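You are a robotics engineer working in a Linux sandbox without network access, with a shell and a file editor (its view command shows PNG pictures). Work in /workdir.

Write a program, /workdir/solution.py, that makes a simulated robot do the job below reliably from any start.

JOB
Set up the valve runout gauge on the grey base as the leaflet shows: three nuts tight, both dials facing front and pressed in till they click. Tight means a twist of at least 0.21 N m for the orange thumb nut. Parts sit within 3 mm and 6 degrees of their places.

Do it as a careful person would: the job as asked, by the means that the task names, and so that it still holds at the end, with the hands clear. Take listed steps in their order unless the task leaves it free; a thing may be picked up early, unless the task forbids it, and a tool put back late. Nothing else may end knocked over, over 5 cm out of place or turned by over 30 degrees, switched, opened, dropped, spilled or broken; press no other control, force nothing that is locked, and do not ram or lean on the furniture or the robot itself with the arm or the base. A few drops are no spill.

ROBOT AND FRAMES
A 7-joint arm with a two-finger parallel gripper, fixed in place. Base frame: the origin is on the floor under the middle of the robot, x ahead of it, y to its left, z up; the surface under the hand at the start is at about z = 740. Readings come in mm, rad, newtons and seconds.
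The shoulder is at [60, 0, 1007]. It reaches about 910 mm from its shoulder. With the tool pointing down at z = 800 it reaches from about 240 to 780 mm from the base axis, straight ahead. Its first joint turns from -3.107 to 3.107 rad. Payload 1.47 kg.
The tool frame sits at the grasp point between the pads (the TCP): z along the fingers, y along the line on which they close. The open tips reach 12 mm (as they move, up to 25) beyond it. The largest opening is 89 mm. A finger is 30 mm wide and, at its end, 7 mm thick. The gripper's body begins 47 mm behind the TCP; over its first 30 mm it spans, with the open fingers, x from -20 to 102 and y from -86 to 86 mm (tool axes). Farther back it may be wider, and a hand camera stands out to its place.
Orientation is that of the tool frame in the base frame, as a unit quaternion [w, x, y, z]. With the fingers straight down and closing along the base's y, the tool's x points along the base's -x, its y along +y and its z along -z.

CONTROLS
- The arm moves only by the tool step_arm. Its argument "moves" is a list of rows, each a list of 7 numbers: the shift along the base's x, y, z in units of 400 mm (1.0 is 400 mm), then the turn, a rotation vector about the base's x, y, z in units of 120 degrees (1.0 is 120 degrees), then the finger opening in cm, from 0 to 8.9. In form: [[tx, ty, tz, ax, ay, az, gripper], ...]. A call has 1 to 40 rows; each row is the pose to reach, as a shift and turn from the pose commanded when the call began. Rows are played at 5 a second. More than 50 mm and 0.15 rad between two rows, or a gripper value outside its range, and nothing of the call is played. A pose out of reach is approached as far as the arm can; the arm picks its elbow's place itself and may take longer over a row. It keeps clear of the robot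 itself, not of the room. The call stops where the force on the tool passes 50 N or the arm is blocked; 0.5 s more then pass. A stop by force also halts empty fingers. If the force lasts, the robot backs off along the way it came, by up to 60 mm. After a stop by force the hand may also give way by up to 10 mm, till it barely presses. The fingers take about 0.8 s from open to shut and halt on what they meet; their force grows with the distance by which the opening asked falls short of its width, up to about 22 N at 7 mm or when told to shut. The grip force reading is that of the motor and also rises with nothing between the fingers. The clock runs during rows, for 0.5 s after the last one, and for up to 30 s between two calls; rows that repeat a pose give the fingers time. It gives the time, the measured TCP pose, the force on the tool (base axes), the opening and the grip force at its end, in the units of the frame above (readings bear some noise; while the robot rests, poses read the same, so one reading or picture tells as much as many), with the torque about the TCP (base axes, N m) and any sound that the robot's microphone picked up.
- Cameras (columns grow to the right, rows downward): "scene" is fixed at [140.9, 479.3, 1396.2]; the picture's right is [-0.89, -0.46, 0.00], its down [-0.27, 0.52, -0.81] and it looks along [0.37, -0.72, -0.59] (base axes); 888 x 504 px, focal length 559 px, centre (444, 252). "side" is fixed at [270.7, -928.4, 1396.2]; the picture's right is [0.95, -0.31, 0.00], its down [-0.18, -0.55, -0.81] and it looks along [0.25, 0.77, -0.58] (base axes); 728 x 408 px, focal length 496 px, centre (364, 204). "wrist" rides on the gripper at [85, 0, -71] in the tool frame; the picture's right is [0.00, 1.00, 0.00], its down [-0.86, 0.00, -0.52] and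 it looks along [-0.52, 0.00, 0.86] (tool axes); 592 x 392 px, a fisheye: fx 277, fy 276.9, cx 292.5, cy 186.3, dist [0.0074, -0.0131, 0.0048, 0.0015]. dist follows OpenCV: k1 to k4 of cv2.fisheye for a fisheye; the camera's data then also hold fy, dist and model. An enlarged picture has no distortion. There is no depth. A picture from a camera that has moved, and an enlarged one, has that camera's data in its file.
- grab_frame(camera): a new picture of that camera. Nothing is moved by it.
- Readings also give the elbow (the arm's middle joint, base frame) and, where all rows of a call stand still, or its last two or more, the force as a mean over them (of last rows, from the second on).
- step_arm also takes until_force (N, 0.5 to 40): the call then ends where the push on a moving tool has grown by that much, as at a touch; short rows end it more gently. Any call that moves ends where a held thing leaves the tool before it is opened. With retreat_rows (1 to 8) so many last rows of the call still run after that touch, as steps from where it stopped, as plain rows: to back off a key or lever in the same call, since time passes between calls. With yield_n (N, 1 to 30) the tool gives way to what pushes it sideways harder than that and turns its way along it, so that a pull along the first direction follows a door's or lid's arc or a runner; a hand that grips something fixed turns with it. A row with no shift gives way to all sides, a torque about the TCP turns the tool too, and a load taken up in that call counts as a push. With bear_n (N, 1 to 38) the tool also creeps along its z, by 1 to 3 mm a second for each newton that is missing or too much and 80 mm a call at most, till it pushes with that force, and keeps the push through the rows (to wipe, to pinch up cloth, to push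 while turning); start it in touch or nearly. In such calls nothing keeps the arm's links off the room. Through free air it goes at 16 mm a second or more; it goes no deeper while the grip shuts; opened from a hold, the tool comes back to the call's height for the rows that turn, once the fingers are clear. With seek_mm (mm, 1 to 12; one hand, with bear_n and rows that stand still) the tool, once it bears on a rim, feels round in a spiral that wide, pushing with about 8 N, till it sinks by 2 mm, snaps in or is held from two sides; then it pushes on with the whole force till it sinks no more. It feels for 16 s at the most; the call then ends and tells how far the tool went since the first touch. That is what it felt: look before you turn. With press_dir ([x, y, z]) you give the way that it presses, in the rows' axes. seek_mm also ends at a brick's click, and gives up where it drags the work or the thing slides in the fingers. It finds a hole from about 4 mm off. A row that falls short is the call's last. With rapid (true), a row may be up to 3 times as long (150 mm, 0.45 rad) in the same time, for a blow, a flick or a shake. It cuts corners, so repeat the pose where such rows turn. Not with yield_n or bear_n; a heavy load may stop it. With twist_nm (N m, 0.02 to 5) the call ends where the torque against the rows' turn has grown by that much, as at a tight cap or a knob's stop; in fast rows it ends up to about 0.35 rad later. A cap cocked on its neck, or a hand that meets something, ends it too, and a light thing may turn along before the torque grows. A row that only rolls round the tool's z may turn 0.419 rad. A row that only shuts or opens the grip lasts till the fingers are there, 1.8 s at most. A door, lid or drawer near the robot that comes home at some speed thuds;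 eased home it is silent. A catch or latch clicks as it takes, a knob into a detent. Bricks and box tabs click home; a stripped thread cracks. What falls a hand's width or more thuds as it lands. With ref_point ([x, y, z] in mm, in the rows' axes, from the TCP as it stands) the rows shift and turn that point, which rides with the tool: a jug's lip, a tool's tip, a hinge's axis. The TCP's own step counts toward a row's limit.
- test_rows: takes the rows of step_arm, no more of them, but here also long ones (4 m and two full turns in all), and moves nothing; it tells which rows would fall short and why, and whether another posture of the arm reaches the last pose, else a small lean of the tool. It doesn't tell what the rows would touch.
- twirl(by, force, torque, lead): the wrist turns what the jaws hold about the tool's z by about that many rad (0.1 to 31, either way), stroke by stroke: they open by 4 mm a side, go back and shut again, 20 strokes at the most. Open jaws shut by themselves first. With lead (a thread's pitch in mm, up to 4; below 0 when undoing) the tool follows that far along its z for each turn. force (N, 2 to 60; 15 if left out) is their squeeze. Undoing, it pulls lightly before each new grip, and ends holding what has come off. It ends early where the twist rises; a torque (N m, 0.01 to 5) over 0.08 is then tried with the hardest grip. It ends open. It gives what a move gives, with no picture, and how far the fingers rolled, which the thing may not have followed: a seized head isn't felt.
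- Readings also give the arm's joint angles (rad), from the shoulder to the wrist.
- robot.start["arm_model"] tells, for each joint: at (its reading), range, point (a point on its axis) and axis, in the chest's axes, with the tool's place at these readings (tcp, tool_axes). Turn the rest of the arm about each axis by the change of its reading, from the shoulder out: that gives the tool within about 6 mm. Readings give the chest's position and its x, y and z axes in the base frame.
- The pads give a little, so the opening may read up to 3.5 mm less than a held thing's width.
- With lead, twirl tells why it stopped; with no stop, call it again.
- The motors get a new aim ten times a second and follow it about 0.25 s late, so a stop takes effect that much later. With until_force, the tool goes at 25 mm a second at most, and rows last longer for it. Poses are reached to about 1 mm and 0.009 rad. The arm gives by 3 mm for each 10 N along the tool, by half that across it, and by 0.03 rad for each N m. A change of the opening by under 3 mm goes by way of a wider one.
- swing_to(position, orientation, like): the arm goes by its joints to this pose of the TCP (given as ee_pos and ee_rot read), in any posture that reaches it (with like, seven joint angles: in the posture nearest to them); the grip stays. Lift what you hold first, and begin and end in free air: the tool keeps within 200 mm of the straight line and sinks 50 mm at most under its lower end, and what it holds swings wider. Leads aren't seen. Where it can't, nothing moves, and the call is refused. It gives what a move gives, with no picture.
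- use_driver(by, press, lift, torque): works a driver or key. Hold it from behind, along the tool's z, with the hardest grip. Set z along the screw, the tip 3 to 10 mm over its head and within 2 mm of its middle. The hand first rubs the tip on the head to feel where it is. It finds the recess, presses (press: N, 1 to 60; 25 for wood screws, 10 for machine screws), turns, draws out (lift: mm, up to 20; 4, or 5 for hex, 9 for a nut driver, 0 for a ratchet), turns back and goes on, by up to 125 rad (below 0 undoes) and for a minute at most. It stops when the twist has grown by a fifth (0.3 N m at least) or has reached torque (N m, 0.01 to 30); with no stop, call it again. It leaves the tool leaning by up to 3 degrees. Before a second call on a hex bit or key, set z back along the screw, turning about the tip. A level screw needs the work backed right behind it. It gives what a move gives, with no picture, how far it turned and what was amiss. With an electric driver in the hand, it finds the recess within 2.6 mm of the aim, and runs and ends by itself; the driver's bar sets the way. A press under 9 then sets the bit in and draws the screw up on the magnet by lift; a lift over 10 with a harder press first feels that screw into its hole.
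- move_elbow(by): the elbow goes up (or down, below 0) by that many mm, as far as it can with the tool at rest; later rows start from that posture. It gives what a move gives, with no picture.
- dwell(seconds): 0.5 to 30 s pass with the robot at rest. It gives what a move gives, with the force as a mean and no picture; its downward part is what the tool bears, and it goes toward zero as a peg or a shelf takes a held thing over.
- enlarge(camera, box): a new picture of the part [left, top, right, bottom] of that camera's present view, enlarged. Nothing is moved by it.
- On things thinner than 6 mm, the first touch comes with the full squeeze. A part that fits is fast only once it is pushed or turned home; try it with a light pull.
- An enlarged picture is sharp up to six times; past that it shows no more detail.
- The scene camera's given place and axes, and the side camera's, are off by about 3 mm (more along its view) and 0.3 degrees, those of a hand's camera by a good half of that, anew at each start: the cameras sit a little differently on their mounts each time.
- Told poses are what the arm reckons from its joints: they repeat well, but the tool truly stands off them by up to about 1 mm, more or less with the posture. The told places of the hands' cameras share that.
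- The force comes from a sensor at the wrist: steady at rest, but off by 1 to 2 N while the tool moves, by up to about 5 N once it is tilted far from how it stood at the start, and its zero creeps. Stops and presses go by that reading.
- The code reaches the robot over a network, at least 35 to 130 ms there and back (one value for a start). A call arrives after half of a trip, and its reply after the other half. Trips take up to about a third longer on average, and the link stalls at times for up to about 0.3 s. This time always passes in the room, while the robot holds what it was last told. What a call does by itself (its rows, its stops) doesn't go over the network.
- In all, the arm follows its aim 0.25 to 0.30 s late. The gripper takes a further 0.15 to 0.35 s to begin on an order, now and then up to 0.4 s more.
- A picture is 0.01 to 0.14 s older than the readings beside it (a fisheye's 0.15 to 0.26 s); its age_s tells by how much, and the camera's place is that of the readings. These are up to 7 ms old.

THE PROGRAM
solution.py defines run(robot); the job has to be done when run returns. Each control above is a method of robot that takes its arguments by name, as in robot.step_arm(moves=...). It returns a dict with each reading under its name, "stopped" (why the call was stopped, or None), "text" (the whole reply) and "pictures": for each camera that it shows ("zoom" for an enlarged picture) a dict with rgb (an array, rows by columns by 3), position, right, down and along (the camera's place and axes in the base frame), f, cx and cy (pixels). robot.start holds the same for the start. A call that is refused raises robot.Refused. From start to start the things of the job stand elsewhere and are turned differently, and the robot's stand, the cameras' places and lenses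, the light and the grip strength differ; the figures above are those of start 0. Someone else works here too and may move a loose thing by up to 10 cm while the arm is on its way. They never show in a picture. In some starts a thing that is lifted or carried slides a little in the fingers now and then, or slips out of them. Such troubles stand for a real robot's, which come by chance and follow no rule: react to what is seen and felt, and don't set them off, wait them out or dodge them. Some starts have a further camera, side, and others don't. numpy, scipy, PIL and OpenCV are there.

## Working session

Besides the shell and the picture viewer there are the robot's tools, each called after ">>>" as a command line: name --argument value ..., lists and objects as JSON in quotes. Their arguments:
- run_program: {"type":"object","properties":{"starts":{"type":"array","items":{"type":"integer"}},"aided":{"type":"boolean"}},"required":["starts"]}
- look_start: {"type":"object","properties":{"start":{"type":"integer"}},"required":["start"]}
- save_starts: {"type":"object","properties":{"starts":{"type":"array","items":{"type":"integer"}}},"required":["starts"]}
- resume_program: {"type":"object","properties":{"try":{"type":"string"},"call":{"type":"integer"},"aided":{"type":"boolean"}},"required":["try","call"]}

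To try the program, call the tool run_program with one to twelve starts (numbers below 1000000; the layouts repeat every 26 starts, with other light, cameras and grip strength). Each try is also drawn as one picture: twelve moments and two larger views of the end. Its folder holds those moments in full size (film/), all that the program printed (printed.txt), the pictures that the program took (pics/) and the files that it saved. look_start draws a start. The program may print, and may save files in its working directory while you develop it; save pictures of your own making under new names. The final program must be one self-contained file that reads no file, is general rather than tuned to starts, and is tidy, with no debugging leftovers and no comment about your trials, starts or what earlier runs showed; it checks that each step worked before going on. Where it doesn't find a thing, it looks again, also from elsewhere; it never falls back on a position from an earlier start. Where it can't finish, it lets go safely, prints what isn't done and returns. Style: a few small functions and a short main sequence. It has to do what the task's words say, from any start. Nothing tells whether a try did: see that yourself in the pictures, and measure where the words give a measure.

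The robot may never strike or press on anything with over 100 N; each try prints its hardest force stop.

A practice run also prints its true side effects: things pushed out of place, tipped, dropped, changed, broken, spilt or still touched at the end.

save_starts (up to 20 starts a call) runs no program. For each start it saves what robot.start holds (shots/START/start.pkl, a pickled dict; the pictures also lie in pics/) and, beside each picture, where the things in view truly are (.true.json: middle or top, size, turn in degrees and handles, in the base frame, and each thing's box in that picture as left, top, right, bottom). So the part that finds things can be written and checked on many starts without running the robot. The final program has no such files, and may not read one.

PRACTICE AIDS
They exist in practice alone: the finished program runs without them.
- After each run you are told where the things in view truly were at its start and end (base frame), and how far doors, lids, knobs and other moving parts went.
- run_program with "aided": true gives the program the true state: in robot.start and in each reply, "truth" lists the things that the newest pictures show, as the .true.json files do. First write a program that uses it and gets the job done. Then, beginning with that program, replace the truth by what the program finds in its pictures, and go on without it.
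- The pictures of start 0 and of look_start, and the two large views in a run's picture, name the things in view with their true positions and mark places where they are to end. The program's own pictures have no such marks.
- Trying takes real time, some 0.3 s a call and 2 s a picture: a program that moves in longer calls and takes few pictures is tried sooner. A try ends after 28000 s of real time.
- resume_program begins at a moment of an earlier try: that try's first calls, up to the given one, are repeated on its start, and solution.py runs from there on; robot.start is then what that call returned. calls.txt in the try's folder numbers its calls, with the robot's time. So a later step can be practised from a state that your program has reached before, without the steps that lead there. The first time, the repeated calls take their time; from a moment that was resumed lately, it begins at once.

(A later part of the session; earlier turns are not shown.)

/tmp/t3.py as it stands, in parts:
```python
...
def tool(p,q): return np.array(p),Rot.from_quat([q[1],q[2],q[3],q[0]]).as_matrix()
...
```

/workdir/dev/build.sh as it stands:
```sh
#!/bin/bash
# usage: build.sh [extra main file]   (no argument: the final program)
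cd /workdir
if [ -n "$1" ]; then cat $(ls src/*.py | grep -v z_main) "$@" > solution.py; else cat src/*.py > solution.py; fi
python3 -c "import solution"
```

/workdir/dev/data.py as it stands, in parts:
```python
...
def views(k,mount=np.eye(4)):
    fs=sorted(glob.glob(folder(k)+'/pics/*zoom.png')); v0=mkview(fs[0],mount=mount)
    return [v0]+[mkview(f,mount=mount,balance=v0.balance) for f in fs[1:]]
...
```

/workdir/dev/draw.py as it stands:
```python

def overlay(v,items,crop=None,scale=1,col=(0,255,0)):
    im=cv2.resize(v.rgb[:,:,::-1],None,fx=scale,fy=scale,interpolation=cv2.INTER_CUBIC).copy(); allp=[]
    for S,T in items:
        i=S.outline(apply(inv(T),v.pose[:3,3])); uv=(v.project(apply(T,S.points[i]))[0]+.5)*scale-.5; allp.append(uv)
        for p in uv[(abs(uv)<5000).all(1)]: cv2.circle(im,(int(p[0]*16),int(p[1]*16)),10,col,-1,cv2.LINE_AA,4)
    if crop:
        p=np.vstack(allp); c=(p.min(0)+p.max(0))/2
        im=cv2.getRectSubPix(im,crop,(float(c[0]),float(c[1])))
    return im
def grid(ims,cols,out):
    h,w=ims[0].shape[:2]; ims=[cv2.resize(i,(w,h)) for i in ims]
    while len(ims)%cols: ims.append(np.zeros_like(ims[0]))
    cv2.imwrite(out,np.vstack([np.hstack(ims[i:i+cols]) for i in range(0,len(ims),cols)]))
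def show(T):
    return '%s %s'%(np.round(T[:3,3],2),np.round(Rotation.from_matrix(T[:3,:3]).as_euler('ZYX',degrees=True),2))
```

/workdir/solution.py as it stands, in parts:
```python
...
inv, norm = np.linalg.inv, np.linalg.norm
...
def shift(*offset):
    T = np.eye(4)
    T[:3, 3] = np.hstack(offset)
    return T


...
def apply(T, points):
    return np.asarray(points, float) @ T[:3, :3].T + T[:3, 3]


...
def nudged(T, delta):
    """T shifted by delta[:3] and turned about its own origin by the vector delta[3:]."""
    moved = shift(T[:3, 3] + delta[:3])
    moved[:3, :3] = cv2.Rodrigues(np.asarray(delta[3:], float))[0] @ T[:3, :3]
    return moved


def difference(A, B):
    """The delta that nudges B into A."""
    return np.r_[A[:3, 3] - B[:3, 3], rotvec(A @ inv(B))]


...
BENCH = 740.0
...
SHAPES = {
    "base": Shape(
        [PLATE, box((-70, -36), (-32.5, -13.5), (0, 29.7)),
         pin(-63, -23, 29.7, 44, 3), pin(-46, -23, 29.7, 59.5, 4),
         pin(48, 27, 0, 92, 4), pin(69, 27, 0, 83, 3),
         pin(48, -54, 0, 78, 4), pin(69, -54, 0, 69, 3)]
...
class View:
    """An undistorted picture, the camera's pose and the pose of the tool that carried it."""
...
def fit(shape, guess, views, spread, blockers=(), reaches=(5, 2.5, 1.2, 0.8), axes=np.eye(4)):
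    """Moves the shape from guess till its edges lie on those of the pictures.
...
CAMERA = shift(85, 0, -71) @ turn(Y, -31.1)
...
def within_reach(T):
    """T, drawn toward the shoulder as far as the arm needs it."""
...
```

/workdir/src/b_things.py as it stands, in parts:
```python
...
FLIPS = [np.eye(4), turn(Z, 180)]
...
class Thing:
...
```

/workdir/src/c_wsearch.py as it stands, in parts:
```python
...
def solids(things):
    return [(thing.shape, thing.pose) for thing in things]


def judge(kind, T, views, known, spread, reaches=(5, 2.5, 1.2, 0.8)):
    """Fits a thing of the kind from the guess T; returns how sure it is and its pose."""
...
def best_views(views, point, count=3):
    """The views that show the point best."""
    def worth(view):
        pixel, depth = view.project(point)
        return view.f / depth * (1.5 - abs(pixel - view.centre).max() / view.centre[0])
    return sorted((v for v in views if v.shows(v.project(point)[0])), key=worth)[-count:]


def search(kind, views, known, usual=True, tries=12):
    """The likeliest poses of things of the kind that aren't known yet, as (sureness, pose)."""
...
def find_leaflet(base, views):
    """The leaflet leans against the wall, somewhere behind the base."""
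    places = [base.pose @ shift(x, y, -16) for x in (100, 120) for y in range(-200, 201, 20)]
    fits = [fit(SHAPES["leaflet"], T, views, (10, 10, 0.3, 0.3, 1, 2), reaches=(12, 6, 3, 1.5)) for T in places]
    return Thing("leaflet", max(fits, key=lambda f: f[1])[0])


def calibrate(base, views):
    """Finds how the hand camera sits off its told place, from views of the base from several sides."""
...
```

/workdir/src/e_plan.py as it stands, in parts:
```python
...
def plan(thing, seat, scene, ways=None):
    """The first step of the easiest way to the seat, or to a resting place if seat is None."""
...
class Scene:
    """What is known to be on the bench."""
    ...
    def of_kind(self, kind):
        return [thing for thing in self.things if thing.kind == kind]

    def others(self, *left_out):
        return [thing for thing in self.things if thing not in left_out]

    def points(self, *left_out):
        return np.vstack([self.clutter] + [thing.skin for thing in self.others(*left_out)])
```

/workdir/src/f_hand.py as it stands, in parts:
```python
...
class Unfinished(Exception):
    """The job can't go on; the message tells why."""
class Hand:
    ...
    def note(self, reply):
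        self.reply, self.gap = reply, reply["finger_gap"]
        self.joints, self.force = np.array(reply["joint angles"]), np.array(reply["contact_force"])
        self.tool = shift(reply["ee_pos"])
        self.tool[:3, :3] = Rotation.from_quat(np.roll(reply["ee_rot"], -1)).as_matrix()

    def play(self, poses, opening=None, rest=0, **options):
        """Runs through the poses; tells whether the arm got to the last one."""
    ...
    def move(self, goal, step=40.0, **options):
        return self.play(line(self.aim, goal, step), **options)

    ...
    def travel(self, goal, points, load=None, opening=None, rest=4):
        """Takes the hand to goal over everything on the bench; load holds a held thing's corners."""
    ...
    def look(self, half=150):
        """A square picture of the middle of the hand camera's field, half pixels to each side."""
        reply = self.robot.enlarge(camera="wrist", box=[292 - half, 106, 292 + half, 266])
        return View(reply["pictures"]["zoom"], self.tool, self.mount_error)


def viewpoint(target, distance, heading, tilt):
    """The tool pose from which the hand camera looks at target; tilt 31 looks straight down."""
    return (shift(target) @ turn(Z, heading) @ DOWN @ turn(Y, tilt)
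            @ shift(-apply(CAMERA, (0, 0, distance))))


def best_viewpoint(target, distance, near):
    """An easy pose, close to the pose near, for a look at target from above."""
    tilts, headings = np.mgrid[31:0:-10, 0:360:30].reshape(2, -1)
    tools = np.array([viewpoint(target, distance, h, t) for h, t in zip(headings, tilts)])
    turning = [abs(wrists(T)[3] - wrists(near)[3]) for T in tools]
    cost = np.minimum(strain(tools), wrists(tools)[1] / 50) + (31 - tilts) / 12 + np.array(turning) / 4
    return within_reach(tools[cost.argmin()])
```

```bash
cd /workdir && cat src/f_hand.py dev/m_gather.py dev/data.py dev/t_plan.py dev/t_search.py
```

```text
# ---------------------------------------------------------------- moving and looking

class Unfinished(Exception):
    """The job can't go on; the message tells why."""


class Hand:
    """The arm, its gripper and its camera."""

    def __init__(self, robot):
        self.robot, self.mount_error = robot, np.eye(4)
        self.note(robot.start)
        self.aim, self.opening = self.tool, self.gap

    def note(self, reply):
        self.reply, self.gap = reply, reply["finger_gap"]
        self.joints, self.force = np.array(reply["joint angles"]), np.array(reply["contact_force"])
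        self.tool = shift(reply["ee_pos"])
        self.tool[:3, :3] = Rotation.from_quat(np.roll(reply["ee_rot"], -1)).as_matrix()

    def play(self, poses, opening=None, rest=0, **options):
        """Runs through the poses; tells whether the arm got to the last one."""
        self.opening = self.opening if opening is None else opening
        poses = list(poses) + [poses[-1]] * rest
        for first in range(0, len(poses), 40):
            part = poses[first:first + 40]
            scale = np.repeat([400, math.radians(120)], 3)
            rows = [[*map(float, difference(T, self.aim) / scale), min(self.opening / 10, 8.9)]
                    for T in part]
            self.note(self.robot.step_arm(moves=rows, **options))
            miss = difference(part[-1], self.tool)
            if self.reply["stopped"] or norm(miss[:3]) > 5 or norm(miss[3:]) > 0.06:
                self.aim = self.tool
                return False
            self.aim = part[-1]
        return True

    def move(self, goal, step=40.0, **options):
        return self.play(line(self.aim, goal, step), **options)

    def routes(self, goal):
        """Ways to goal as (up, across, down), the lowest and straightest first."""
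        start, end = to_polar(self.aim), to_polar(goal)
        wound = lambda angle, near: angle + math.tau * round((near - angle) / math.tau)
        start[5] = wound(start[5], self.joints[6] + self.joints[4] * max(math.cos(self.joints[5]), 0))
        roll = wrists(goal)[3]
        if abs(wound(roll, start[5])) < math.pi + 0.03:
            roll = wound(roll, start[5])
        end[5] = wound(end[5], roll)
        for rise, radius in sorted(itertools.product(range(0, 300, 25), (900, 600, 480)),
                                   key=lambda way: way[0] - way[1] / 4):
            height = min(max(start[2], end[2]) + rise, max(start[2], end[2], 1150))
            tops = [np.r_[p[0], r, height, p[3:]] for p in (start, end)
                    for r in (p[1], min(p[1], radius))]
            yield sweep(start, tops[0]), sweep(*tops[:2], *tops[:1:-1]), sweep(tops[2], end)

    def travel(self, goal, points, load=None, opening=None, rest=4):
        """Takes the hand to goal over everything on the bench; load holds a held thing's corners."""
        gap = max(self.gap, opening or 0)
        boxes = np.vstack([hand_boxes(0, gap), hand_boxes(0, min(self.gap, opening or gap))[:4]])
        if load is not None:
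            load = np.vstack([load, load * (1, -1, 1)])
            boxes = np.vstack([boxes, [(load.min(0), load.max(0))]])
        for up, across, down in self.routes(goal):
            if all(bench_room(T, boxes) > 15 and room(T, boxes, points) > 15 for T in across):
                path = up + up[-1:] + across + (across[-1:] + down if down else [])
                return self.play(path or [self.aim], opening, rest)
        return False

    def look(self, half=150):
        """A square picture of the middle of the hand camera's field, half pixels to each side."""
        reply = self.robot.enlarge(camera="wrist", box=[292 - half, 106, 292 + half, 266])
        return View(reply["pictures"]["zoom"], self.tool, self.mount_error)


def viewpoint(target, distance, heading, tilt):
    """The tool pose from which the hand camera looks at target; tilt 31 looks straight down."""
    return (shift(target) @ turn(Z, heading) @ DOWN @ turn(Y, tilt)
            @ shift(-apply(CAMERA, (0, 0, distance))))


def best_viewpoint(target, distance, near):
    """An easy pose, close to the pose near, for a look at target from above."""
    tilts, headings = np.mgrid[31:0:-10, 0:360:30].reshape(2, -1)
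    tools = np.array([viewpoint(target, distance, h, t) for h, t in zip(headings, tilts)])
    turning = [abs(wrists(T)[3] - wrists(near)[3]) for T in tools]
    cost = np.minimum(strain(tools), wrists(tools)[1] / 50) + (31 - tilts) / 12 + np.array(turning) / 4
    return within_reach(tools[cost.argmin()])


def run(robot):
    import time, builtins
    logf=open('log.txt','w')
    print=lambda *a: builtins.print(*a,file=logf,flush=True)
    hand = Hand(robot)
    none = np.zeros((0, 3))
    def go(T, pts=none):
        t=time.time(); ok = hand.travel(T, pts, opening=89)
        print('go', ok, np.round(T[:3,3]), np.round(np.degrees(to_polar(T)[3:])), 'err', np.round(difference(hand.tool, T)[:3],2), np.round(np.degrees(difference(hand.tool, T)[3:]),2), hand.joints, hand.reply['elbow'], hand.reply['t'], round(time.time()-t,1))
    print(hand.joints, hand.reply['elbow'])
    go(best_viewpoint((600, 0, BENCH), 510, hand.tool))
    v = hand.look(190)
    fits = [fit(SHAPES['base'], shift(677, y, 756), [v], (10,10,.1,.1,.1,3), reaches=(12,6,3,2)) for y in range(-220, 221, 15)]
    B, share = max(fits, key=lambda f: f[1]); print('base', B[:3,3], share)
    yc = B[1,3] - 10
    pts = apply(B, SHAPES['base'].skin)
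    for x, dy in ((460,-250),(460,0),(460,250),(720,250),(720,0),(720,-250)):
        go(best_viewpoint((x, yc+dy, BENCH), 360, hand.tool), pts)
        hand.look()
    for h in (-100, 0, 100):
        go(within_reach(viewpoint(apply(B,(5,-30,30)), 260, h, 10)), pts)
        hand.look()
import sys; sys.path.insert(0,'/workdir/dev')
from dv import *
import os
LIB=lib(*[f for f in sorted(glob.glob('/workdir/src/*.py')) if 'z_main' not in f],'/workdir/dev/draw.py'); LIB['log']=print; globals().update(LIB)
NAMES={'blue vee block':'vee','red end stop':'stop','master valve':'valve','yellow roller arm':'roller','tall black spacer':'black','short brass spacer':'brass','green dial arm':'arm','dial indicator':'dial','orange thumb nut':'nut','dial holder':'holder','valve rest':'rest'}
LEAF={0:(886,-145,0),1:(891,-131,-1),2:(885,-40,-2),3:(880,-178,1),4:(875,-150,-1),5:(875,-65,1),6:(882,-99,-2),7:(881,-105,-2),8:(892,-10,0),9:(884,-82,-2),10:(892,90,0),11:(888,99,1),12:(888,-66,-1)}
REST={0:(735,-6,-7),1:(654,125,-17),2:(631,154,-11),3:(703,90,0),4:(703,90,0),5:(703,140,0),6:(679,172,16),7:(721,95,14),8:(741,201,0),9:(660,129,16),10:(693,310,29),11:(687,276,-4),12:(656,227,-24)}
def folder(k): return glob.glob(f'/workdir/runs/00[89]_start{k}')[0]
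def mkview(f,gap=89,mount=np.eye(4),balance=None,tool=None):
    p=load(f); t=shift(p['position']); t[:3,:3]=Rotation.from_matrix(np.column_stack([p[k] for k in ('right','down','along')])).as_matrix()
    v=View(p,t@inv(CAMERA) if tool is None else tool,gap,mount,balance); v.rgb=p['rgb']; return v
def views(k,mount=np.eye(4)):
    fs=sorted(glob.glob(folder(k)+'/pics/*zoom.png')); v0=mkview(fs[0],mount=mount)
    return [v0]+[mkview(f,mount=mount,balance=v0.balance) for f in fs[1:]]
def base_guess(k):
    l=[l for l in open(folder(k)+'/log.txt') if l.startswith('base')][0]
    return shift(np.array(l[l.index('[')+1:l.index(']')].split(),float))
def truth(k):
    out={}
    for c in ('scene','side','wrist'):
        f=f'/workdir/shots/{k}/pics/000_{c}.true.json'
        if os.path.exists(f):
            for t in json.load(open(f))['things']:
                if t['name'] in NAMES: out[NAMES[t['name']],tuple(t['centre'])]=t
    return [(k_,np.array(c),t['yaw']+90,t['tilt']) for (k_,c),t in out.items()]
def calibrated(k):
    vs=views(k); base=Thing('base',base_guess(k)); M=calibrate(base,vs[1:])
    for v in vs: v.pose=v.told@M
    return vs,base,M
from data import *
scenes=pickle.load(open('/workdir/dev/scenes.pkl','rb'))
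last=['']
def log(*a): last[0]=' '.join(map(str,a[2:]))
LIB['log']=log
verbose=len(sys.argv)==2
for k in map(int,sys.argv[1:]):
    things=[Thing(*x) for x in scenes[k]]; scene=Scene(things[0]); scene.things=things; t0=time.time(); out=f'{k}: '
    for kind,at,lift in SEATS:
        seat=Place(scene.base.pose@shift(at),scene.base,lift)
        thing=min((t for t in scene.of_kind(kind) if not t.seated),key=lambda t:norm(t.centre-seat.pose[:3,3]))
        out+=kind
        for n in range(5):
            t=time.time(); p=plan(thing,seat,scene)
            if p.place is None: out+=' NONE'; break
            if verbose: print(kind,last[0],'%.1fs'%(time.time()-t))
            thing.pose=p.place.pose; out+=' '+'%.0f'%(p.cost-4)+('' if p.place.owner is scene.base else 'H' if p.place.owner else 'P')
            if p.place.owner is scene.base: break
        thing.pose=seat.pose; thing.seated=True; out+=' | '
    print(out,round(time.time()-t0))
from data import *
COUNT=dict(holder=1,rest=1,vee=2,stop=1,arm=2,nut=3,roller=1,brass=1,dial=2,black=1,valve=1)
for k in map(int,sys.argv[1:]):
    vs=views(k); t0=time.time(); known=[]; tr=truth(k); out=f'{k}: '
    for kind in ('base','leaflet'):
        t=time.time(); f=search(kind,vs[:1],known); known.append(Thing(kind,f[0][1]))
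        ref=base_guess(k) if kind=='base' else shift(LEAF[k][0]-96,LEAF[k][1],740)
        out+=f'{kind} {f[0][0]:.2f} e{norm((ref-f[0][1])[:2,3]):.0f} {time.time()-t:.1f}s | '
    for kind,n in COUNT.items():
        t=time.time(); f=search(kind,vs[:7],known); out+=kind
        mine=[]
        for s,T in f:
            th=Thing(kind,T)
            if all(norm(th.centre-o.centre)>12 for o in mine):
                if len(mine)==n: out+=f' (next {s:.2f})'; break
                mine.append(th); ref=[c for kk,c,_,_ in tr if kk==kind]+([np.r_[REST[k][:2],753]] if kind=='rest' else [])
                e=min([norm((c-th.centre)[:2]) for c in ref] or [-1])
                out+=f' {s:.2f}'+(f' E{e:.0f}' if e>(18 if kind=='dial' else 4) else '')
        known+=mine; out+=f' {time.time()-t:.1f}s | '
    print(out,round(time.time()-t0))
```

```bash
cd /workdir && cat dev/dv.py dev/ld.py dev/draw.py dev/mkscenes.py; ls pics runs runs/008_start0 runs/008_start0/pics start0/pics; cat runs/008_start0/log.txt | head -20
```

```text
import sys,glob,json,time,pickle
sys.path.insert(0,'/workdir/dev')
from ld import load
def lib(*names):
    g={}
    exec(''.join(open(f).read() for f in names),g); return g
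import json,cv2,numpy as np
def load(f):
    f=f.replace('.png','')
    c=json.load(open(f+'.json')); c={k:(np.array(v) if isinstance(v,list) else v) for k,v in c.items()}
    c['rgb']=cv2.imread(f+'.png')[:,:,::-1].copy(); return c
def ray(c,u,v):
    d=c['along']+(u-c['cx'])/c['f']*c['right']+(v-c['cy'])/c['f']*c['down']; return d/np.linalg.norm(d)
def onz(c,u,v,z):
    d=ray(c,u,v); return c['position']+d*(z-c['position'][2])/d[2]
def tri(obs):
    A=np.zeros((3,3));b=np.zeros(3)
    for c,u,v in obs:
        d=ray(c,u,v);M=np.eye(3)-np.outer(d,d);A+=M;b+=M@c['position']
    p=np.linalg.solve(A,b)
    return p,max(np.linalg.norm(np.cross(p-c['position'],ray(c,u,v))) for c,u,v in obs)

def overlay(v,items,crop=None,scale=1,col=(0,255,0)):
    im=cv2.resize(v.rgb[:,:,::-1],None,fx=scale,fy=scale,interpolation=cv2.INTER_CUBIC).copy(); allp=[]
    for S,T in items:
        i=S.outline(apply(inv(T),v.pose[:3,3])); uv=(v.project(apply(T,S.points[i]))[0]+.5)*scale-.5; allp.append(uv)
        for p in uv[(abs(uv)<5000).all(1)]: cv2.circle(im,(int(p[0]*16),int(p[1]*16)),10,col,-1,cv2.LINE_AA,4)
    if crop:
        p=np.vstack(allp); c=(p.min(0)+p.max(0))/2
        im=cv2.getRectSubPix(im,crop,(float(c[0]),float(c[1])))
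    return im
def grid(ims,cols,out):
    h,w=ims[0].shape[:2]; ims=[cv2.resize(i,(w,h)) for i in ims]
    while len(ims)%cols: ims.append(np.zeros_like(ims[0]))
    cv2.imwrite(out,np.vstack([np.hstack(ims[i:i+cols]) for i in range(0,len(ims),cols)]))
def show(T):
    return '%s %s'%(np.round(T[:3,3],2),np.round(Rotation.from_matrix(T[:3,:3]).as_euler('ZYX',degrees=True),2))
from data import *
# scenes from truth + fits, cached for planner tests
out={}
for k in range(13):
    vs,base,M=calibrated(k); known=[base,find_leaflet(base,vs[:7])]
    known.append(Thing('holder',search('holder',vs[:7],known)[0][1])); known.append(Thing('rest',shift(*REST[k][:2],740)@turn(Z,REST[k][2])))
    for kind,c,yaw,tilt in truth(k):
        if kind in('holder','rest','dial'): continue
        known.append(Thing(kind,shift(c)@turn(Z,yaw)@turn(X,6.5 if kind=='valve' and c[2]<760 else 0)@shift(-SHAPES[kind].centre)))
    for kind,c,yaw,tilt in truth(k):
        if kind!='dial': continue
        v=best_views(vs[:7],c); res=[]
        for lie in LYING['dial']:
            for h in range(0,360,90):
                T=laid('dial',lie,yaw+h,c[:2]); T[2,3]+=c[2]-apply(T,SHAPES['dial'].centre)[2]
                for a in ((0,) if tilt==90 else (-12,0,12)):
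                    G=T@shift(0,0,-16)@turn(Y,a)@shift(0,0,16)
                    res.append(judge('dial',G,v,known,FLAT if tilt==90 else PROPPED))
        s,T=max(res,key=lambda r:r[0]); known.append(Thing('dial',T)); print(k,'dial %.2f'%s,(known[-1].centre-c).round(),T[2,:3].round(2),end=' | ')
    out[k]=[(t.kind,t.pose) for t in known]; print(len(known))
pickle.dump(out,open('/workdir/dev/scenes.pkl','wb'))
pics:

runs:
001_start0
003_start0
004_start0
005_start0
006_start0
007_start0
007_start7
008_start0
008_start12
008_start4
008_start7
009_start1
009_start10
009_start11
009_start2
009_start3
009_start5
009_start6
009_start8
009_start9

runs/008_start0:
calls.txt
film
film.png
log.txt
pics
printed.txt
solution.py

runs/008_start0/pics:
000_scene.json
000_scene.png
000_side.json
000_side.png
000_wrist.json
000_wrist.png
002_zoom.json
002_zoom.png
005_zoom.json
005_zoom.png
007_zoom.json
007_zoom.png
010_zoom.json
010_zoom.png
012_zoom.json
012_zoom.png
015_zoom.json
015_zoom.png
017_zoom.json
017_zoom.png
020_zoom.json
020_zoom.png
022_zoom.json
022_zoom.png
025_zoom.json
025_zoom.png

start0/pics:
000_scene.json
000_scene.png
000_side.json
000_side.png
000_wrist.json
000_wrist.png
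[-0.606 -0.503  0.269  2.098  0.127  1.532  2.768] [-12.0, 67.0, 1288.0]
go True [ 600.   35. 1145.] [-31.   2.  94.] err [-0.3   0.4   0.44] [-0.26 -0.08  0.02] [-0.105  0.419  0.625  1.11  -0.756  1.894  1.909] [221.2, 14.1, 1256.8] 4.2 3.6
base [ 676.52434938 -175.47198686  755.9940401 ] 0.9835532636451801
go True [ 471. -428.  975.] [-30.   7. 104.] err [-0.22  0.02  0.04] [ 0.04 -0.13 -0.05] [-0.841  0.637  0.365  1.201 -0.672  1.639  2.164] [216.0, -147.1, 1213.0] 10.8 5.6
go True [ 458. -155.  975.] [-31.   5.  99.] err [-0.55 -0.24  0.14] [ 0.05 -0.17  0.02] [-0.667 -0.007  0.552  2.063 -0.503  1.344  2.159] [110.1, -4.9, 1300.2] 13.9 2.9
go True [440. 110. 975.] [-30.   9. 106.] err [-0.3   0.37  0.14] [-0.1   0.08 -0.02] [-0.422 -0.091  0.942  2.11  -0.401  1.382  2.217] [81.0, 37.0, 1302.3] 16.9 2.9
go True [692. 105. 975.] [-29. -11.  69.] err [-0.15  0.56 -0.36] [-0.14  0.12  0.01] [-0.208  0.634  0.796  1.4   -1.007  1.382  1.789] [266.9, -4.9, 1221.1] 19.9 2.6
go True [ 710. -150.  975.] [-30.  -7.  77.] err [-0.3  -0.03  0.24] [ 0.08 -0.01  0.26] [-0.414  0.759  0.641  1.124 -0.965  1.496  1.806] [285.0, -65.0, 1190.0] 22.8 2.4
go True [ 692. -415.  975.] [-14. -28.  27.] err [-0.15 -0.24 -0.06] [ 0.01 -0.06  0.13] [-0.948  0.82   0.731  1.164 -0.976  0.984  0.965] [229.1, -175.1, 1178.0] 25.8 2.4
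go True [ 678. -227.  944.] [-10.  -2.  80.] err [-0.32 -0.43 -0.37] [-0.01  0.04  0.23] [-0.703  0.792  0.714  1.127 -0.668  1.41   1.716] [263.1, -127.0, 1185.1] 28.9 2.7
go True [ 704. -205.  944.] [  3. -10. -18.] err [ 0.2  -0.01  0.43] [ 0.25  0.13 -0.21] [-0.96   0.888  1.073  1.255 -0.766  1.241  0.051] [237.0, -173.0, 1171.9] 33.0 3.6
go True [ 678. -184.  944.] [   9.    4. -117.] err [ 0.08  0.21 -0.07] [ 0.11 -0.05  0.01] [-0.885  1.089  1.283  0.972 -0.841  1.648 -1.703] [268.0, -173.9, 1130.0] 37.2 3.1
```

View /workdir/start0/pics/000_scene.png

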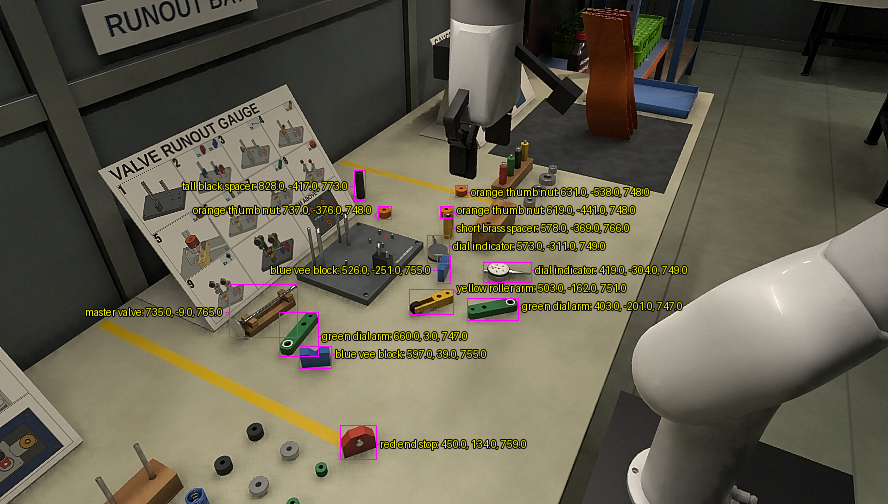

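```bash
cd /workdir/dev && cat > /tmp/s.py <<'E'
import sys; sys.path.insert(0,'/workdir/dev')
from data import *
vs=views(0)
grid([v.rgb[::2,::2,::-1] for v in vs[:8]],4,'/tmp/a.png')
E
python3 /tmp/s.py; cat ../shots/0/pics/000_scene.true.json | head -c 1500; ls ../runs/003_start0/pics ../runs/004_start0/pics | head -60
```

```text
{"time_s": 0.0, "things": [{"name": "blue vee block", "centre": [526.0, -251.0, 755.0], "size": [14.0, 44.0, 30.0], "yaw": 14.0, "tilt": 0, "foot_top_z": [740.0, 770.0], "box": [437, 255, 450, 283]}, {"name": "blue vee block", "centre": [597.0, 39.0, 755.0], "size": [14.0, 44.0, 30.0], "yaw": -56.0, "tilt": 0, "foot_top_z": [740.0, 770.0], "box": [299, 346, 331, 368]}, {"name": "red end stop", "centre": [450.0, 134.0, 759.0], "size": [23.0, 44.0, 38.0], "yaw": 141.0, "tilt": 0, "foot_top_z": [740.0, 778.0], "box": [340, 425, 376, 459]}, {"name": "master valve", "centre": [735.0, -9.0, 765.0], "size": [130.0, 36.0, 36.0], "yaw": -97.0, "tilt": 0, "foot_top_z": [747.0, 783.0], "box": [229, 284, 297, 337]}, {"name": "yellow roller arm", "centre": [503.0, -162.0, 751.0], "size": [20.0, 82.0, 22.0], "yaw": -33.0, "tilt": 0, "foot_top_z": [740.0, 762.0], "box": [409, 289, 453, 314]}, {"name": "tall black spacer", "centre": [828.0, -417.0, 773.0], "size": [20.0, 20.0, 66.0], "yaw": 65.0, "tilt": 0, "foot_top_z": [740.0, 806.0], "box": [354, 170, 365, 200]}, {"name": "green dial arm", "centre": [403.0, -201.0, 747.0], "size": [22.0, 90.0, 14.0], "yaw": -47.0, "tilt": 0, "foot_top_z": [740.0, 754.0], "box": [467, 298, 518, 320]}, {"name": "short brass spacer", "centre": [578.0, -369.0, 766.0], "size": [20.0, 20.0, 52.0], "yaw": 35.0, "tilt": 0, "foot_top_z": [740.0, 792.0], "box": [443, 213, 453, 239]}, {"name": "green dial arm", "centre": [660.0, 3.0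, 747.0], "size": [22.0, 90.0, 14.../runs/003_start0/pics:
000_scene.json
000_scene.png
000_side.json
000_side.png
000_wrist.json
000_wrist.png
002_wrist.json
002_wrist.png
003_zoom.json
003_zoom.png
004_zoom.json
004_zoom.png
005_zoom.json
005_zoom.png
006_zoom.json
006_zoom.png
007_zoom.json
007_zoom.png

../runs/004_start0/pics:
000_scene.json
000_scene.png
000_side.json
000_side.png
000_wrist.json
000_wrist.png
002_wrist.json
002_wrist.png
003_zoom.json
003_zoom.png
004_zoom.json
004_zoom.png
005_zoom.json
005_zoom.png
006_zoom.json
006_zoom.png
007_zoom.json
007_zoom.png
008_zoom.json
008_zoom.png
009_zoom.json
009_zoom.png
010_zoom.json
010_zoom.png
011_zoom.json
011_zoom.png
012_zoom.json
012_zoom.png
013_zoom.json
013_zoom.png
014_zoom.json
014_zoom.png
```

View /tmp/a.png

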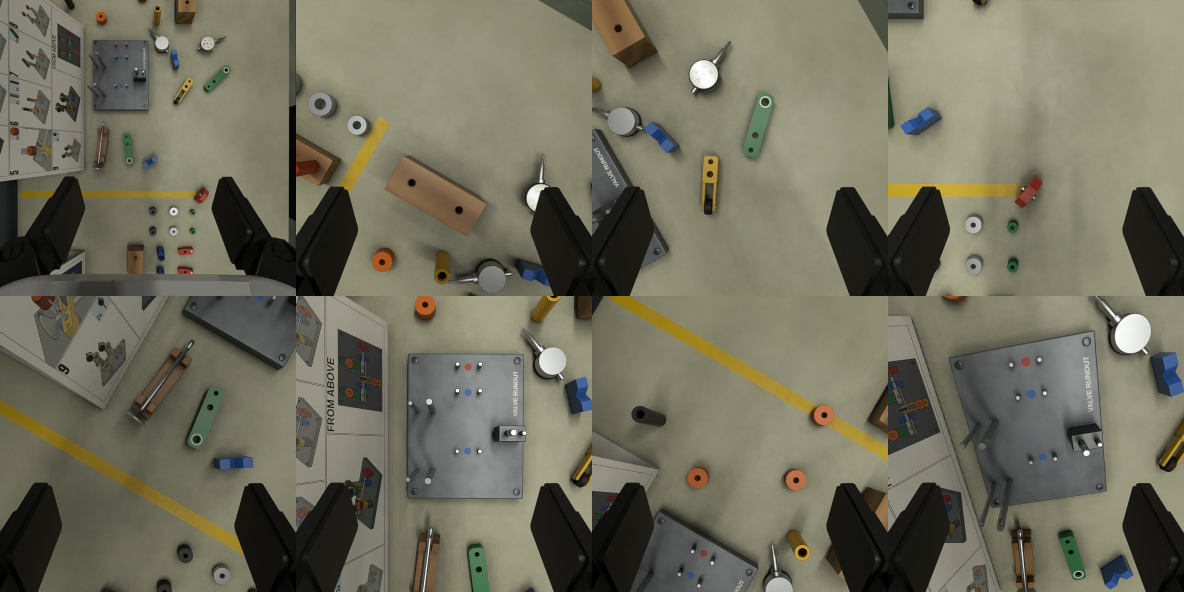

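```bash
cd /workdir && python3 - <<'E'
import re
p='src/f_hand.py'; s=open(p).read()
a=s.index('    def look(self'); b=s.index('def viewpoint')
s=s[:a]+'''    def look(self, target=None, half=150):
        """A square picture of the hand camera about the target, half pixels to each side of it."""
        lens = self.robot.start["pictures"]["wrist"]
        middle = np.array([lens["cx"], lens["cy"]])
        if target is not None:
            sight = apply(inv(self.tool @ CAMERA), target)
            middle += sight[:2] * lens["f"] * math.atan2(norm(sight[:2]), sight[2]) / (norm(sight[:2]) + 1e-6)
        middle = np.clip(middle, half, np.array(lens["rgb"].shape[1::-1]) - half).astype(int)
        reply = self.robot.enlarge(camera="wrist", box=np.r_[middle - half, middle + half].tolist())
        view = View(reply["pictures"]["zoom"], self.tool, self.gap, self.mount_error, self.balance)
        log("look", (inv(self.tool) @ view.told)[:3, 3], view=view)  # DEV
        self.balance = view.balance
        return view


'''+s[b:]
s=s.replace("self.robot, self.mount_error = robot, np.eye(4)","self.robot, self.mount_error, self.balance = robot, np.eye(4), None")
s=s.replace('''class Hand:
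''','''class Mishap(Exception):
    """A step went wrong and has to be tried again."""


class Hand:
''')
s=s.replace('''    def routes(self''','''    def settle(self, goal):
        """Moves to goal and takes out the arm's lag there; returns the aim that does so."""
        self.move(goal, rest=3)
        self.play([nudged(goal, difference(goal, self.tool))], rest=3)
        log("settle", difference(self.aim, goal), difference(self.tool, goal))  # DEV
        return self.aim

    def grip(self, opening):
        self.play([self.aim], opening, rest=2)

    def routes(self''')
open(p,'w').write(s)
E
cat > src/g_survey.py <<'E'


# ---------------------------------------------------------------- surveying the bench

COUNTS = dict(holder=1, rest=1, vee=2, stop=1, arm=2, nut=3, roller=1, brass=1, dial=2, black=1, valve=1)


def look_down(hand, points, spot, distance=360, half=150):
    hand.travel(best_viewpoint(np.r_[spot[:2], BENCH], distance, hand.tool), points, opening=89)
    return hand.look(half=half)


def find_base(hand):
    for y in (0, -150, 150):
        view = look_down(hand, np.zeros((0, 3)), (600, y), 510, 170)
        sure, pose = (search("base", [view], []) or [(0, None)])[0]
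        if sure > 0.75:
            return Thing("base", pose), view
    raise Unfinished("the grey base isn't in sight")


def candidates(kind, scene, views, usual):
    found = search(kind, views, scene.things, usual)
    for rest in scene.of_kind("rest") if kind == "valve" else ():
        for T in (rest.pose @ shift(0, -3, 25) @ flip for flip in FLIPS):
            found.append(judge(kind, T, best_views(views, T[:3, 3]), scene.things, FLAT))
    return sorted(found, key=lambda f: -f[0])


def add_missing(scene, views, usual=True):
    """Adds to the scene what it lacks and the views show."""
    for kind, count in COUNTS.items():
        for sure, pose in candidates(kind, scene, views, usual) if len(scene.of_kind(kind)) < count else ():
            thing = Thing(kind, pose)
            apart = all(norm(thing.centre - other.centre) > 14 for other in scene.of_kind(kind))
            if sure > 0.5 and apart and len(scene.of_kind(kind)) < count:
                log("found", kind, sure, pose)  # DEV
                scene.things.append(thing)


def survey(hand):
    """Finds the base, the hand camera's true place and the parts."""
    base, overview = find_base(hand)
    spots = [(460, -260), (460, -10), (460, 240), (720, 240), (720, -10), (720, -260)]
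    views = [look_down(hand, base.skin, (x, base.pose[1, 3] + y)) for x, y in spots]
    for heading in (-100, 0, 100):
        hand.travel(within_reach(viewpoint(apply(base.pose, (5, -30, 30)), 260, heading, 10)), base.skin)
        views.append(hand.look())
    hand.mount_error = calibrate(base, views)
    log("base", base.pose, "mount", hand.mount_error)  # DEV
    views.append(overview)
    for view in views:
        view.pose = view.told @ hand.mount_error
    scene = Scene(base)
    scene.things.append(find_leaflet(base, views))
    add_missing(scene, views[:6] + views[-1:])
    return scene
E
cat > src/h_work.py <<'E'


# ---------------------------------------------------------------- taking and setting parts

IN_HAND = (3, 0.2, 2, 0.4, 4, 0.4)


def take(hand, scene, thing, step):
    """Grips the thing as planned and lifts it clear. Returns its pose in the hand."""
    grip = inv(thing.pose) @ step.tool
    hand.travel(step.tool @ shift(0, 0, -HOVER), scene.points(), opening=step.width + SPARE)
    view = hand.look(thing.centre)
    sure, pose = judge(thing.kind, thing.pose, [view], scene.others(thing), FLAT)
    log("take", thing.kind, sure, difference(pose, thing.pose), draw=[(thing.shape, pose)])  # DEV
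    if sure < 0.4:
        raise Mishap("it isn't where it was")
    thing.pose = pose
    hand.move(pose @ grip @ shift(0, 0, -HOVER + 10), rest=1)
    if not hand.move(pose @ grip, until_force=8, rest=2):
        raise Mishap("the fingers met something")
    hand.grip(0)
    log("gripped", hand.gap, step.width, hand.force)  # DEV
    if not -4.5 < hand.gap - step.width < 3:
        raise Mishap("the grip missed")
    held = inv(hand.tool) @ thing.pose
    hand.move(shift(0, 0, 50) @ hand.aim, 20, rest=3)
    return refit_held(hand, thing, held, hand.look(hand.tool[:3, 3]))


def refit_held(hand, thing, held, view):
    pose, share = fit(thing.shape, hand.tool @ held, [view], IN_HAND, axes=hand.tool)
    log("held", share, difference(inv(hand.tool) @ pose, held), draw=[(thing.shape, pose)])  # DEV
    return inv(hand.tool) @ pose


def put(hand, scene, thing, held, place, width):
    """Carries the held thing over the place and lowers it till it sits."""
    target = place.pose
    hand.travel(shift(0, 0, place.lift + 12) @ target @ inv(held), scene.points(thing),
                load=apply(held, thing.shape.vertices))
    view = hand.look(target[:3, 3] + place.lift * Z)
    held = refit_held(hand, thing, held, view)
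    if place.owner:
        owner = place.owner
        blockers = solids(scene.others(owner, thing)) + [(thing.shape, hand.tool @ held)]
        seen, share = fit(owner.shape, owner.pose, [view], (2, 2, 1, 0.1, 0.1, 0.3), blockers, (2.5, 1.2, 0.8))
        log("owner", share, difference(seen, owner.pose), draw=[(owner.shape, seen)])  # DEV
        target = seen @ inv(owner.pose) @ target
    top = hand.settle(shift(0, 0, place.lift + 3) @ target @ inv(held))
    hand.move(shift(0, 0, -place.lift - 6) @ top, 10, until_force=5)
    log("lowered", difference(hand.tool @ held, target), hand.force)  # DEV
    if (hand.tool @ held)[2, 3] - target[2, 3] > 3 and thing.kind != "nut":
        hand.play([hand.aim] * 3, bear_n=25 if thing.kind == "dial" else 8, seek_mm=3, press_dir=[0, 0, -1])
        log("sought", difference(hand.tool @ held, target), hand.force)  # DEV
    if thing.kind == "nut" and place.owner:
        tighten(hand)
    thing.pose = place.pose
    hand.grip(width + SPARE)
    hand.move(hand.aim @ shift(0, 0, -HOVER), 20, rest=4)
    view = hand.look(thing.centre)
    pose, share = fit(thing.shape, target, [view], (3, 3, 3, 3, 3, 5), solids(scene.others(thing)))
    log("check", share, difference(pose, target), draw=[(thing.shape, pose)])  # DEV
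    thing.seated = place.owner is scene.base


def tighten(hand):
    for _ in range(5):
        hand.note(hand.robot.twirl(by=20, force=15, torque=0.3, lead=1.25))
        hand.aim = hand.tool
        log("twirl", hand.tool[:3, 3], hand.reply["text"])  # DEV
        if hand.reply["stopped"] or "twist" in hand.reply["text"]:
            break


def install(hand, scene, kind, seat):
    thing = min((t for t in scene.of_kind(kind) if not t.seated), key=lambda t: norm(t.centre - seat.pose[:3, 3]))
    while not thing.seated:
        step = plan(thing, seat, scene)
        if step.place is None:
            raise Unfinished("no grip")
        held = take(hand, scene, thing, step)
        put(hand, scene, thing, held, step.place, step.width)
E
cat > src/z_main.py <<'E'


def run(robot):
    hand = Hand(robot)
    scene = survey(hand)
    for kind, place, lift in SEATS:
        install(hand, scene, kind, Place(scene.base.pose @ shift(place), scene.base, lift))
E
cat > dev/m_dev.py <<'E'


# ---- development wrapper
import pickle, base64, time, traceback, os
np.set_printoptions(precision=2, suppress=True, linewidth=200)
_S = dict(calls=0, view=None, rgb=None, file=None, t0=time.time())
def _fmt(a):
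    if isinstance(a, np.ndarray) and a.shape == (4, 4):
        return '<%s %s>' % (a[:3, 3].round(1), Rotation.from_matrix(a[:3, :3]).as_rotvec(degrees=True).round(1))
    if isinstance(a, np.ndarray) and a.shape == (6,):
        return '[%s | %s]' % (' '.join('%.2f' % x for x in a[:3]), ' '.join('%.2f' % x for x in np.degrees(a[3:])))
    if isinstance(a, float): return '%.2f' % a
    return str(a)
def log(*a, view=None, draw=None):
    if _S['file'] is None: _S['file'] = open('log.txt', 'w')
    print(_S['calls'], *map(_fmt, a), file=_S['file'], flush=True)
    if view is not None:
        _S['view'] = view; _S['pic'] = _S['calls']
        _S.setdefault('views', {})[_S['calls']] = dict(pose=view.pose, tool=view.tool, gap=_S['gap'], balance=view.balance, draw=[])
    if draw:
        names = {id(s): k for k, s in SHAPES.items()}
        _S['views'][_S['pic']]['draw'] += [(a[0], names[id(s)], T) for s, T in draw]
        pickle.dump(_S['views'], open('views.pkl', 'wb'))
class Spy:
    def __init__(self, robot): self.robot, self.start, self.Refused = robot, robot.start, robot.Refused
    def __getattr__(self, name):
        def call(**k):
            r = getattr(self.robot, name)(**k); _S['calls'] += 1
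            if 'finger_gap' in r: _S['gap'] = r['finger_gap']
            if name not in ('enlarge', 'test_rows'):
                extra = [l for l in r['text'].split('\n') if not l.startswith(('t:', 'ee_', 'contact_force', 'torque', 'finger_gap', 'grip_force', 'joint a', 'elbow', 'chest'))]
                log('   .', name, len(k.get('moves', [])), {a: b for a, b in k.items() if a != 'moves'} or '', 't', r['t'], r['ee_pos'], 'F', r['contact_force'], 'T', r['torque'], 'gap', r['finger_gap'], 'q7', r['joint angles'][6], r['stopped'] or '', ' '.join(extra))
            return r
        return call
_install = install
def install(hand, scene, kind, seat):
    index = sum(t.seated for t in scene.things)
    log('=== install', index, kind, 'real', round(time.time() - _S['t0']))
    _S.setdefault('states', {})[index] = dict(call=_S['calls'], things=[(t.kind, t.pose, t.seated) for t in scene.things], clutter=scene.clutter,
        mount=hand.mount_error, balance=hand.balance, aim=hand.aim, opening=hand.opening, lens={k: v for k, v in hand.lens.items() if k != 'rgb'})
    pickle.dump(_S['states'], open('states.pkl', 'wb'))
    return _install(hand, scene, kind, seat)
_run = run
def run(robot):
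    global survey, SEATS
    if STATE:
        st = pickle.loads(base64.b64decode(STATE)); _S['calls'] = st['call']; _S['gap'] = robot.start['finger_gap']
        robot.start.setdefault('pictures', {})['wrist'] = dict(st['lens'], rgb=np.zeros((392, 592, 3)))
        def survey(hand):
            things = [Thing(k, T) for k, T, _ in st['things']]
            for t, s in zip(things, st['things']): t.seated = s[2]
            scene = Scene(things[0]); scene.things, scene.clutter = things, st['clutter']
            hand.mount_error, hand.balance, hand.aim, hand.opening = st['mount'], st['balance'], st['aim'], st['opening']
            return scene
        SEATS = SEATS[sum(s[2] for s in st['things']):]
    SEATS = SEATS[:LIMIT]
    try: _run(Spy(robot))
    except Exception: log(traceback.format_exc()); print(traceback.format_exc()[-600:])
    log('end real', round(time.time() - _S['t0']))
E
cat > dev/build.py <<'E'
#!/usr/bin/env python3
# build.py            -> final program;  build.py dev [run_folder index] [limit=N] [extra=file]
import sys,glob,pickle,base64,subprocess
src=''.join(open(f).read() for f in sorted(glob.glob('/workdir/src/*.py')))
opts=dict(a.split('=') for a in sys.argv[1:] if '=' in a); args=[a for a in sys.argv[1:] if '=' not in a]
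if args:
    state=None
    if len(args)>1:
        st=pickle.load(open(glob.glob(f'/workdir/runs/{args[1]}*')[0]+'/states.pkl','rb'))[int(args[2])]; state=base64.b64encode(pickle.dumps(st)); print('resume at call',st['call'])
    if 'extra' in opts: src+=open(opts['extra']).read()
    src+=open('/workdir/dev/m_dev.py').read()+f'STATE={state!r}\nLIMIT={opts.get("limit",99)}\n'
else:
    src=''.join(l for l in src.splitlines(True) if not l.rstrip().endswith('# DEV'))
open('/workdir/solution.py','w').write(src)
subprocess.run(['python3','-B','-c','import solution'],cwd='/workdir')
E
chmod +x dev/build.py; rm dev/build.sh
python3 - <<'E'
p='/workdir/src/f_hand.py'; s=open(p).read()
s=s.replace('''        lens = self.robot.start["pictures"]["wrist"]
''','''        lens = self.lens
''').replace('''        self.note(robot.start)
''','''        self.lens = robot.start["pictures"]["wrist"]
        self.note(robot.start)
''')
open(p,'w').write(s)
E
dev/build.py dev limit=6; python3 - <<'E'
import pickle
s=pickle.load(open('/workdir/shots/0/start.pkl','rb')); print(s.keys()); print({k:(v if k!='rgb' else v.shape) for k,v in s['pictures']['wrist'].items()})
for k in range(1,13):
    s=pickle.load(open(f'/workdir/shots/{k}/start.pkl','rb'));p=s['pictures']['wrist']; print(p['rgb'].shape,p['f'],p['cx'],p['cy'],end='; ')
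E
```

```text
dict_keys(['stopped', 'text', 't', 'ee_pos', 'ee_rot', 'contact_force', 'torque', 'finger_gap', 'grip_force', 'joint angles', 'elbow', 'chest position', 'chest axes', 'pictures', 'arm_model'])
{'position': array([ 298.1,  -77.8, 1175.3]), 'right': array([-1.3e-03,  1.0e+00, -9.0e-04]), 'down': array([0.856 , 0.0016, 0.517 ]), 'along': array([ 5.17e-01, -1.00e-04, -8.56e-01]), 'f': 277.0, 'cx': 292.5, 'cy': 186.3, 'fy': 276.9, 'dist': array([ 0.0074, -0.0131,  0.0048,  0.0015]), 'model': 'fisheye', 'age_s': 0.233, 'rgb': (392, 592, 3)}
(392, 592, 3) 277.0 292.5 186.3; (392, 592, 3) 277.0 292.5 186.3; (392, 592, 3) 277.0 292.5 186.3; (392, 592, 3) 277.0 292.5 186.3; (392, 592, 3) 277.0 292.5 186.3; (392, 592, 3) 277.0 292.5 186.3; (392, 592, 3) 277.0 292.5 186.3; (392, 592, 3) 277.0 292.5 186.3; (392, 592, 3) 277.0 292.5 186.3; (392, 592, 3) 277.0 292.5 186.3; (392, 592, 3) 277.0 292.5 186.3; (392, 592, 3) 277.0 292.5 186.3; 
```

>>> run_program --starts '[0,4]'

```text
start 0: the program ran to its end; ended at 224 s after 101 calls; force stops 0; side effects: none; picture: runs/010_start0/film.png
truly, at the start (base frame, mm): blue vee block middle [526.0, -251.0, 755.0], turned 14.0 degrees; blue vee block middle [597.0, 39.0, 755.0], turned -56.0 degrees; red end stop middle [450.0, 134.0, 759.0], turned 141.0 degrees; master valve middle [735.0, -9.0, 765.0], turned -97.0 degrees; yellow roller arm middle [503.0, -162.0, 751.0], turned -33.0 degrees; tall black spacer middle [828.0, -417.0, 773.0], turned 65.0 degrees; green dial arm middle [403.0, -201.0, 747.0], turned -47.0 degrees; short brass spacer middle [578.0, -369.0, 766.0], turned 35.0 degrees; green dial arm middle [660.0, 3.0, 747.0], turned -173.0 degrees; dial indicator middle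 [573.0, -311.0, 749.0], turned -142.0 degrees; dial indicator middle [419.0, -304.0, 749.0], turned -66.0 degrees; orange thumb nut middle [737.0, -376.0, 748.0], turned -145.0 degrees; orange thumb nut middle [619.0, -441.0, 748.0], turned 99.0 degrees; orange thumb nut middle [631.0, -538.0, 748.0], turned 80.0 degrees
truly, at the end (base frame, mm): blue vee block middle [678.0, -256.0, 771.0], turned 90.0 degrees; blue vee block middle [678.0, -176.0, 771.0], turned -90.0 degrees; red end stop middle [679.0, -291.0, 775.0], turned 90.0 degrees; master valve middle [678.0, -213.0, 782.0], turned -90.0 degrees; yellow roller arm middle [648.0, -199.0, 797.0], turned -91.0 degrees; tall black spacer middle [828.0, -417.0, 773.0], turned 65.0 degrees; green dial arm middle [403.0, -201.0, 747.0], turned -47.0 degrees; short brass spacer middle [578.0, -369.0, 766.0], turned 35.0 degrees; green dial arm middle [660.0, 3.0, 747.0], turned -173.0 degrees; dial indicator middle [573.0, -311.0, 749.0], turned -142.0 degrees; dial indicator middle [419.0, -304.0, 749.0], turned -66.0 degrees; orange thumb nut middle [737.0, -376.0, 748.0], turned -145.0 degrees; orange thumb nut middle [619.0, -441.0, 748.0], turned 99.0 degrees; orange thumb nut middle [631.0, -538.0, 748.0], turned 80.0 degrees; dial holder middle [498.0, -425.0, 763.0], turned -90.0 degrees; leaflet middle [886.0, -145.0, 873.0], turned -90.0 degrees
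n.py", line 1146, in run
    try: _run(Spy(robot))
         ~~~~^^^^^^^^^^^^
  File "solution.py", line 1089, in run
    install(hand, scene, kind, Place(scene.base.pose @ shift(place), scene.base, lift))
    ~~~~~~~^^^^^^^^^^^^^^^^^^^^^^^^^^^^^^^^^^^^^^^^^^^^^^^^^^^^^^^^^^^^^^^^^^^^^^^^^^^^
  File "solution.py", line 1131, in install
    return _install(hand, scene, kind, seat)
  File "solution.py", line 1081, in install
    held = take(hand, scene, thing, step)
  File "solution.py", line 1020, in take
    raise Mishap("the fingers met something")
<run_path>.Mishap: the fingers met something

start 4: the program ran to its end; ended at 449 s after 131 calls; force stops 0; side effects: none; picture: runs/010_start4/film.png
truly, at the start (base frame, mm): blue vee block middle [506.0, 23.0, 755.0], turned -106.0 degrees; blue vee block middle [367.0, 34.0, 755.0], turned 72.0 degrees; red end stop middle [452.0, -55.0, 759.0], turned 93.0 degrees; master valve middle [851.0, 175.0, 751.0], turned 14.0 degrees; yellow roller arm middle [603.0, 119.0, 751.0], turned 10.0 degrees; tall black spacer middle [451.0, 18.0, 773.0], turned -60.0 degrees; green dial arm middle [524.0, -185.0, 747.0], turned -89.0 degrees; short brass spacer middle [611.0, 28.0, 766.0], turned -38.0 degrees; green dial arm middle [508.0, 169.0, 747.0], turned -51.0 degrees; dial indicator middle [539.0, -84.0, 749.0], turned 53.0 degrees; dial indicator middle [419.0, -143.0, 749.0], turned -146.0 degrees; orange thumb nut middle [722.0, -253.0, 748.0], turned -66.0 degrees; orange thumb nut middle [655.0, -321.0, 748.0], turned -24.0 degrees; orange thumb nut middle [728.0, -354.0, 748.0], turned 90.0 degrees; dial holder middle [498.0, -325.0, 763.0], turned -90.0 degrees
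truly, at the end (base frame, mm): blue vee block middle [678.0, -156.0, 771.0], turned 90.0 degrees; blue vee block middle [678.0, -76.0, 771.0], turned 90.0 degrees; red end stop middle [678.0, -191.0, 775.0], turned 90.0 degrees; master valve middle [678.0, -114.0, 782.0], turned -90.0 degrees; yellow roller arm middle [648.0, -98.0, 797.0], turned -90.0 degrees; tall black spacer middle [451.0, 18.0, 773.0], turned -60.0 degrees; green dial arm middle [524.0, -185.0, 747.0], turned -89.0 degrees; short brass spacer middle [611.0, 28.0, 766.0], turned -38.0 degrees; green dial arm middle [508.0, 169.0, 747.0], turned -51.0 degrees; dial indicator middle [539.0, -84.0, 749.0], turned 53.0 degrees; dial indicator middle [419.0, -143.0, 749.0], turned -146.0 degrees; orange thumb nut middle [632.0, -99.0, 812.0], turned -89.0 degrees; orange thumb nut middle [655.0, -321.0, 748.0], turned -24.0 degrees; orange thumb nut middle [728.0, -354.0, 748.0], turned 90.0 degrees; valve rest middle [703.0, 90.0, 753.0], turned -90.0 degrees; leaflet middle [875.0, -150.0, 873.0], turned -91.0 degrees
```

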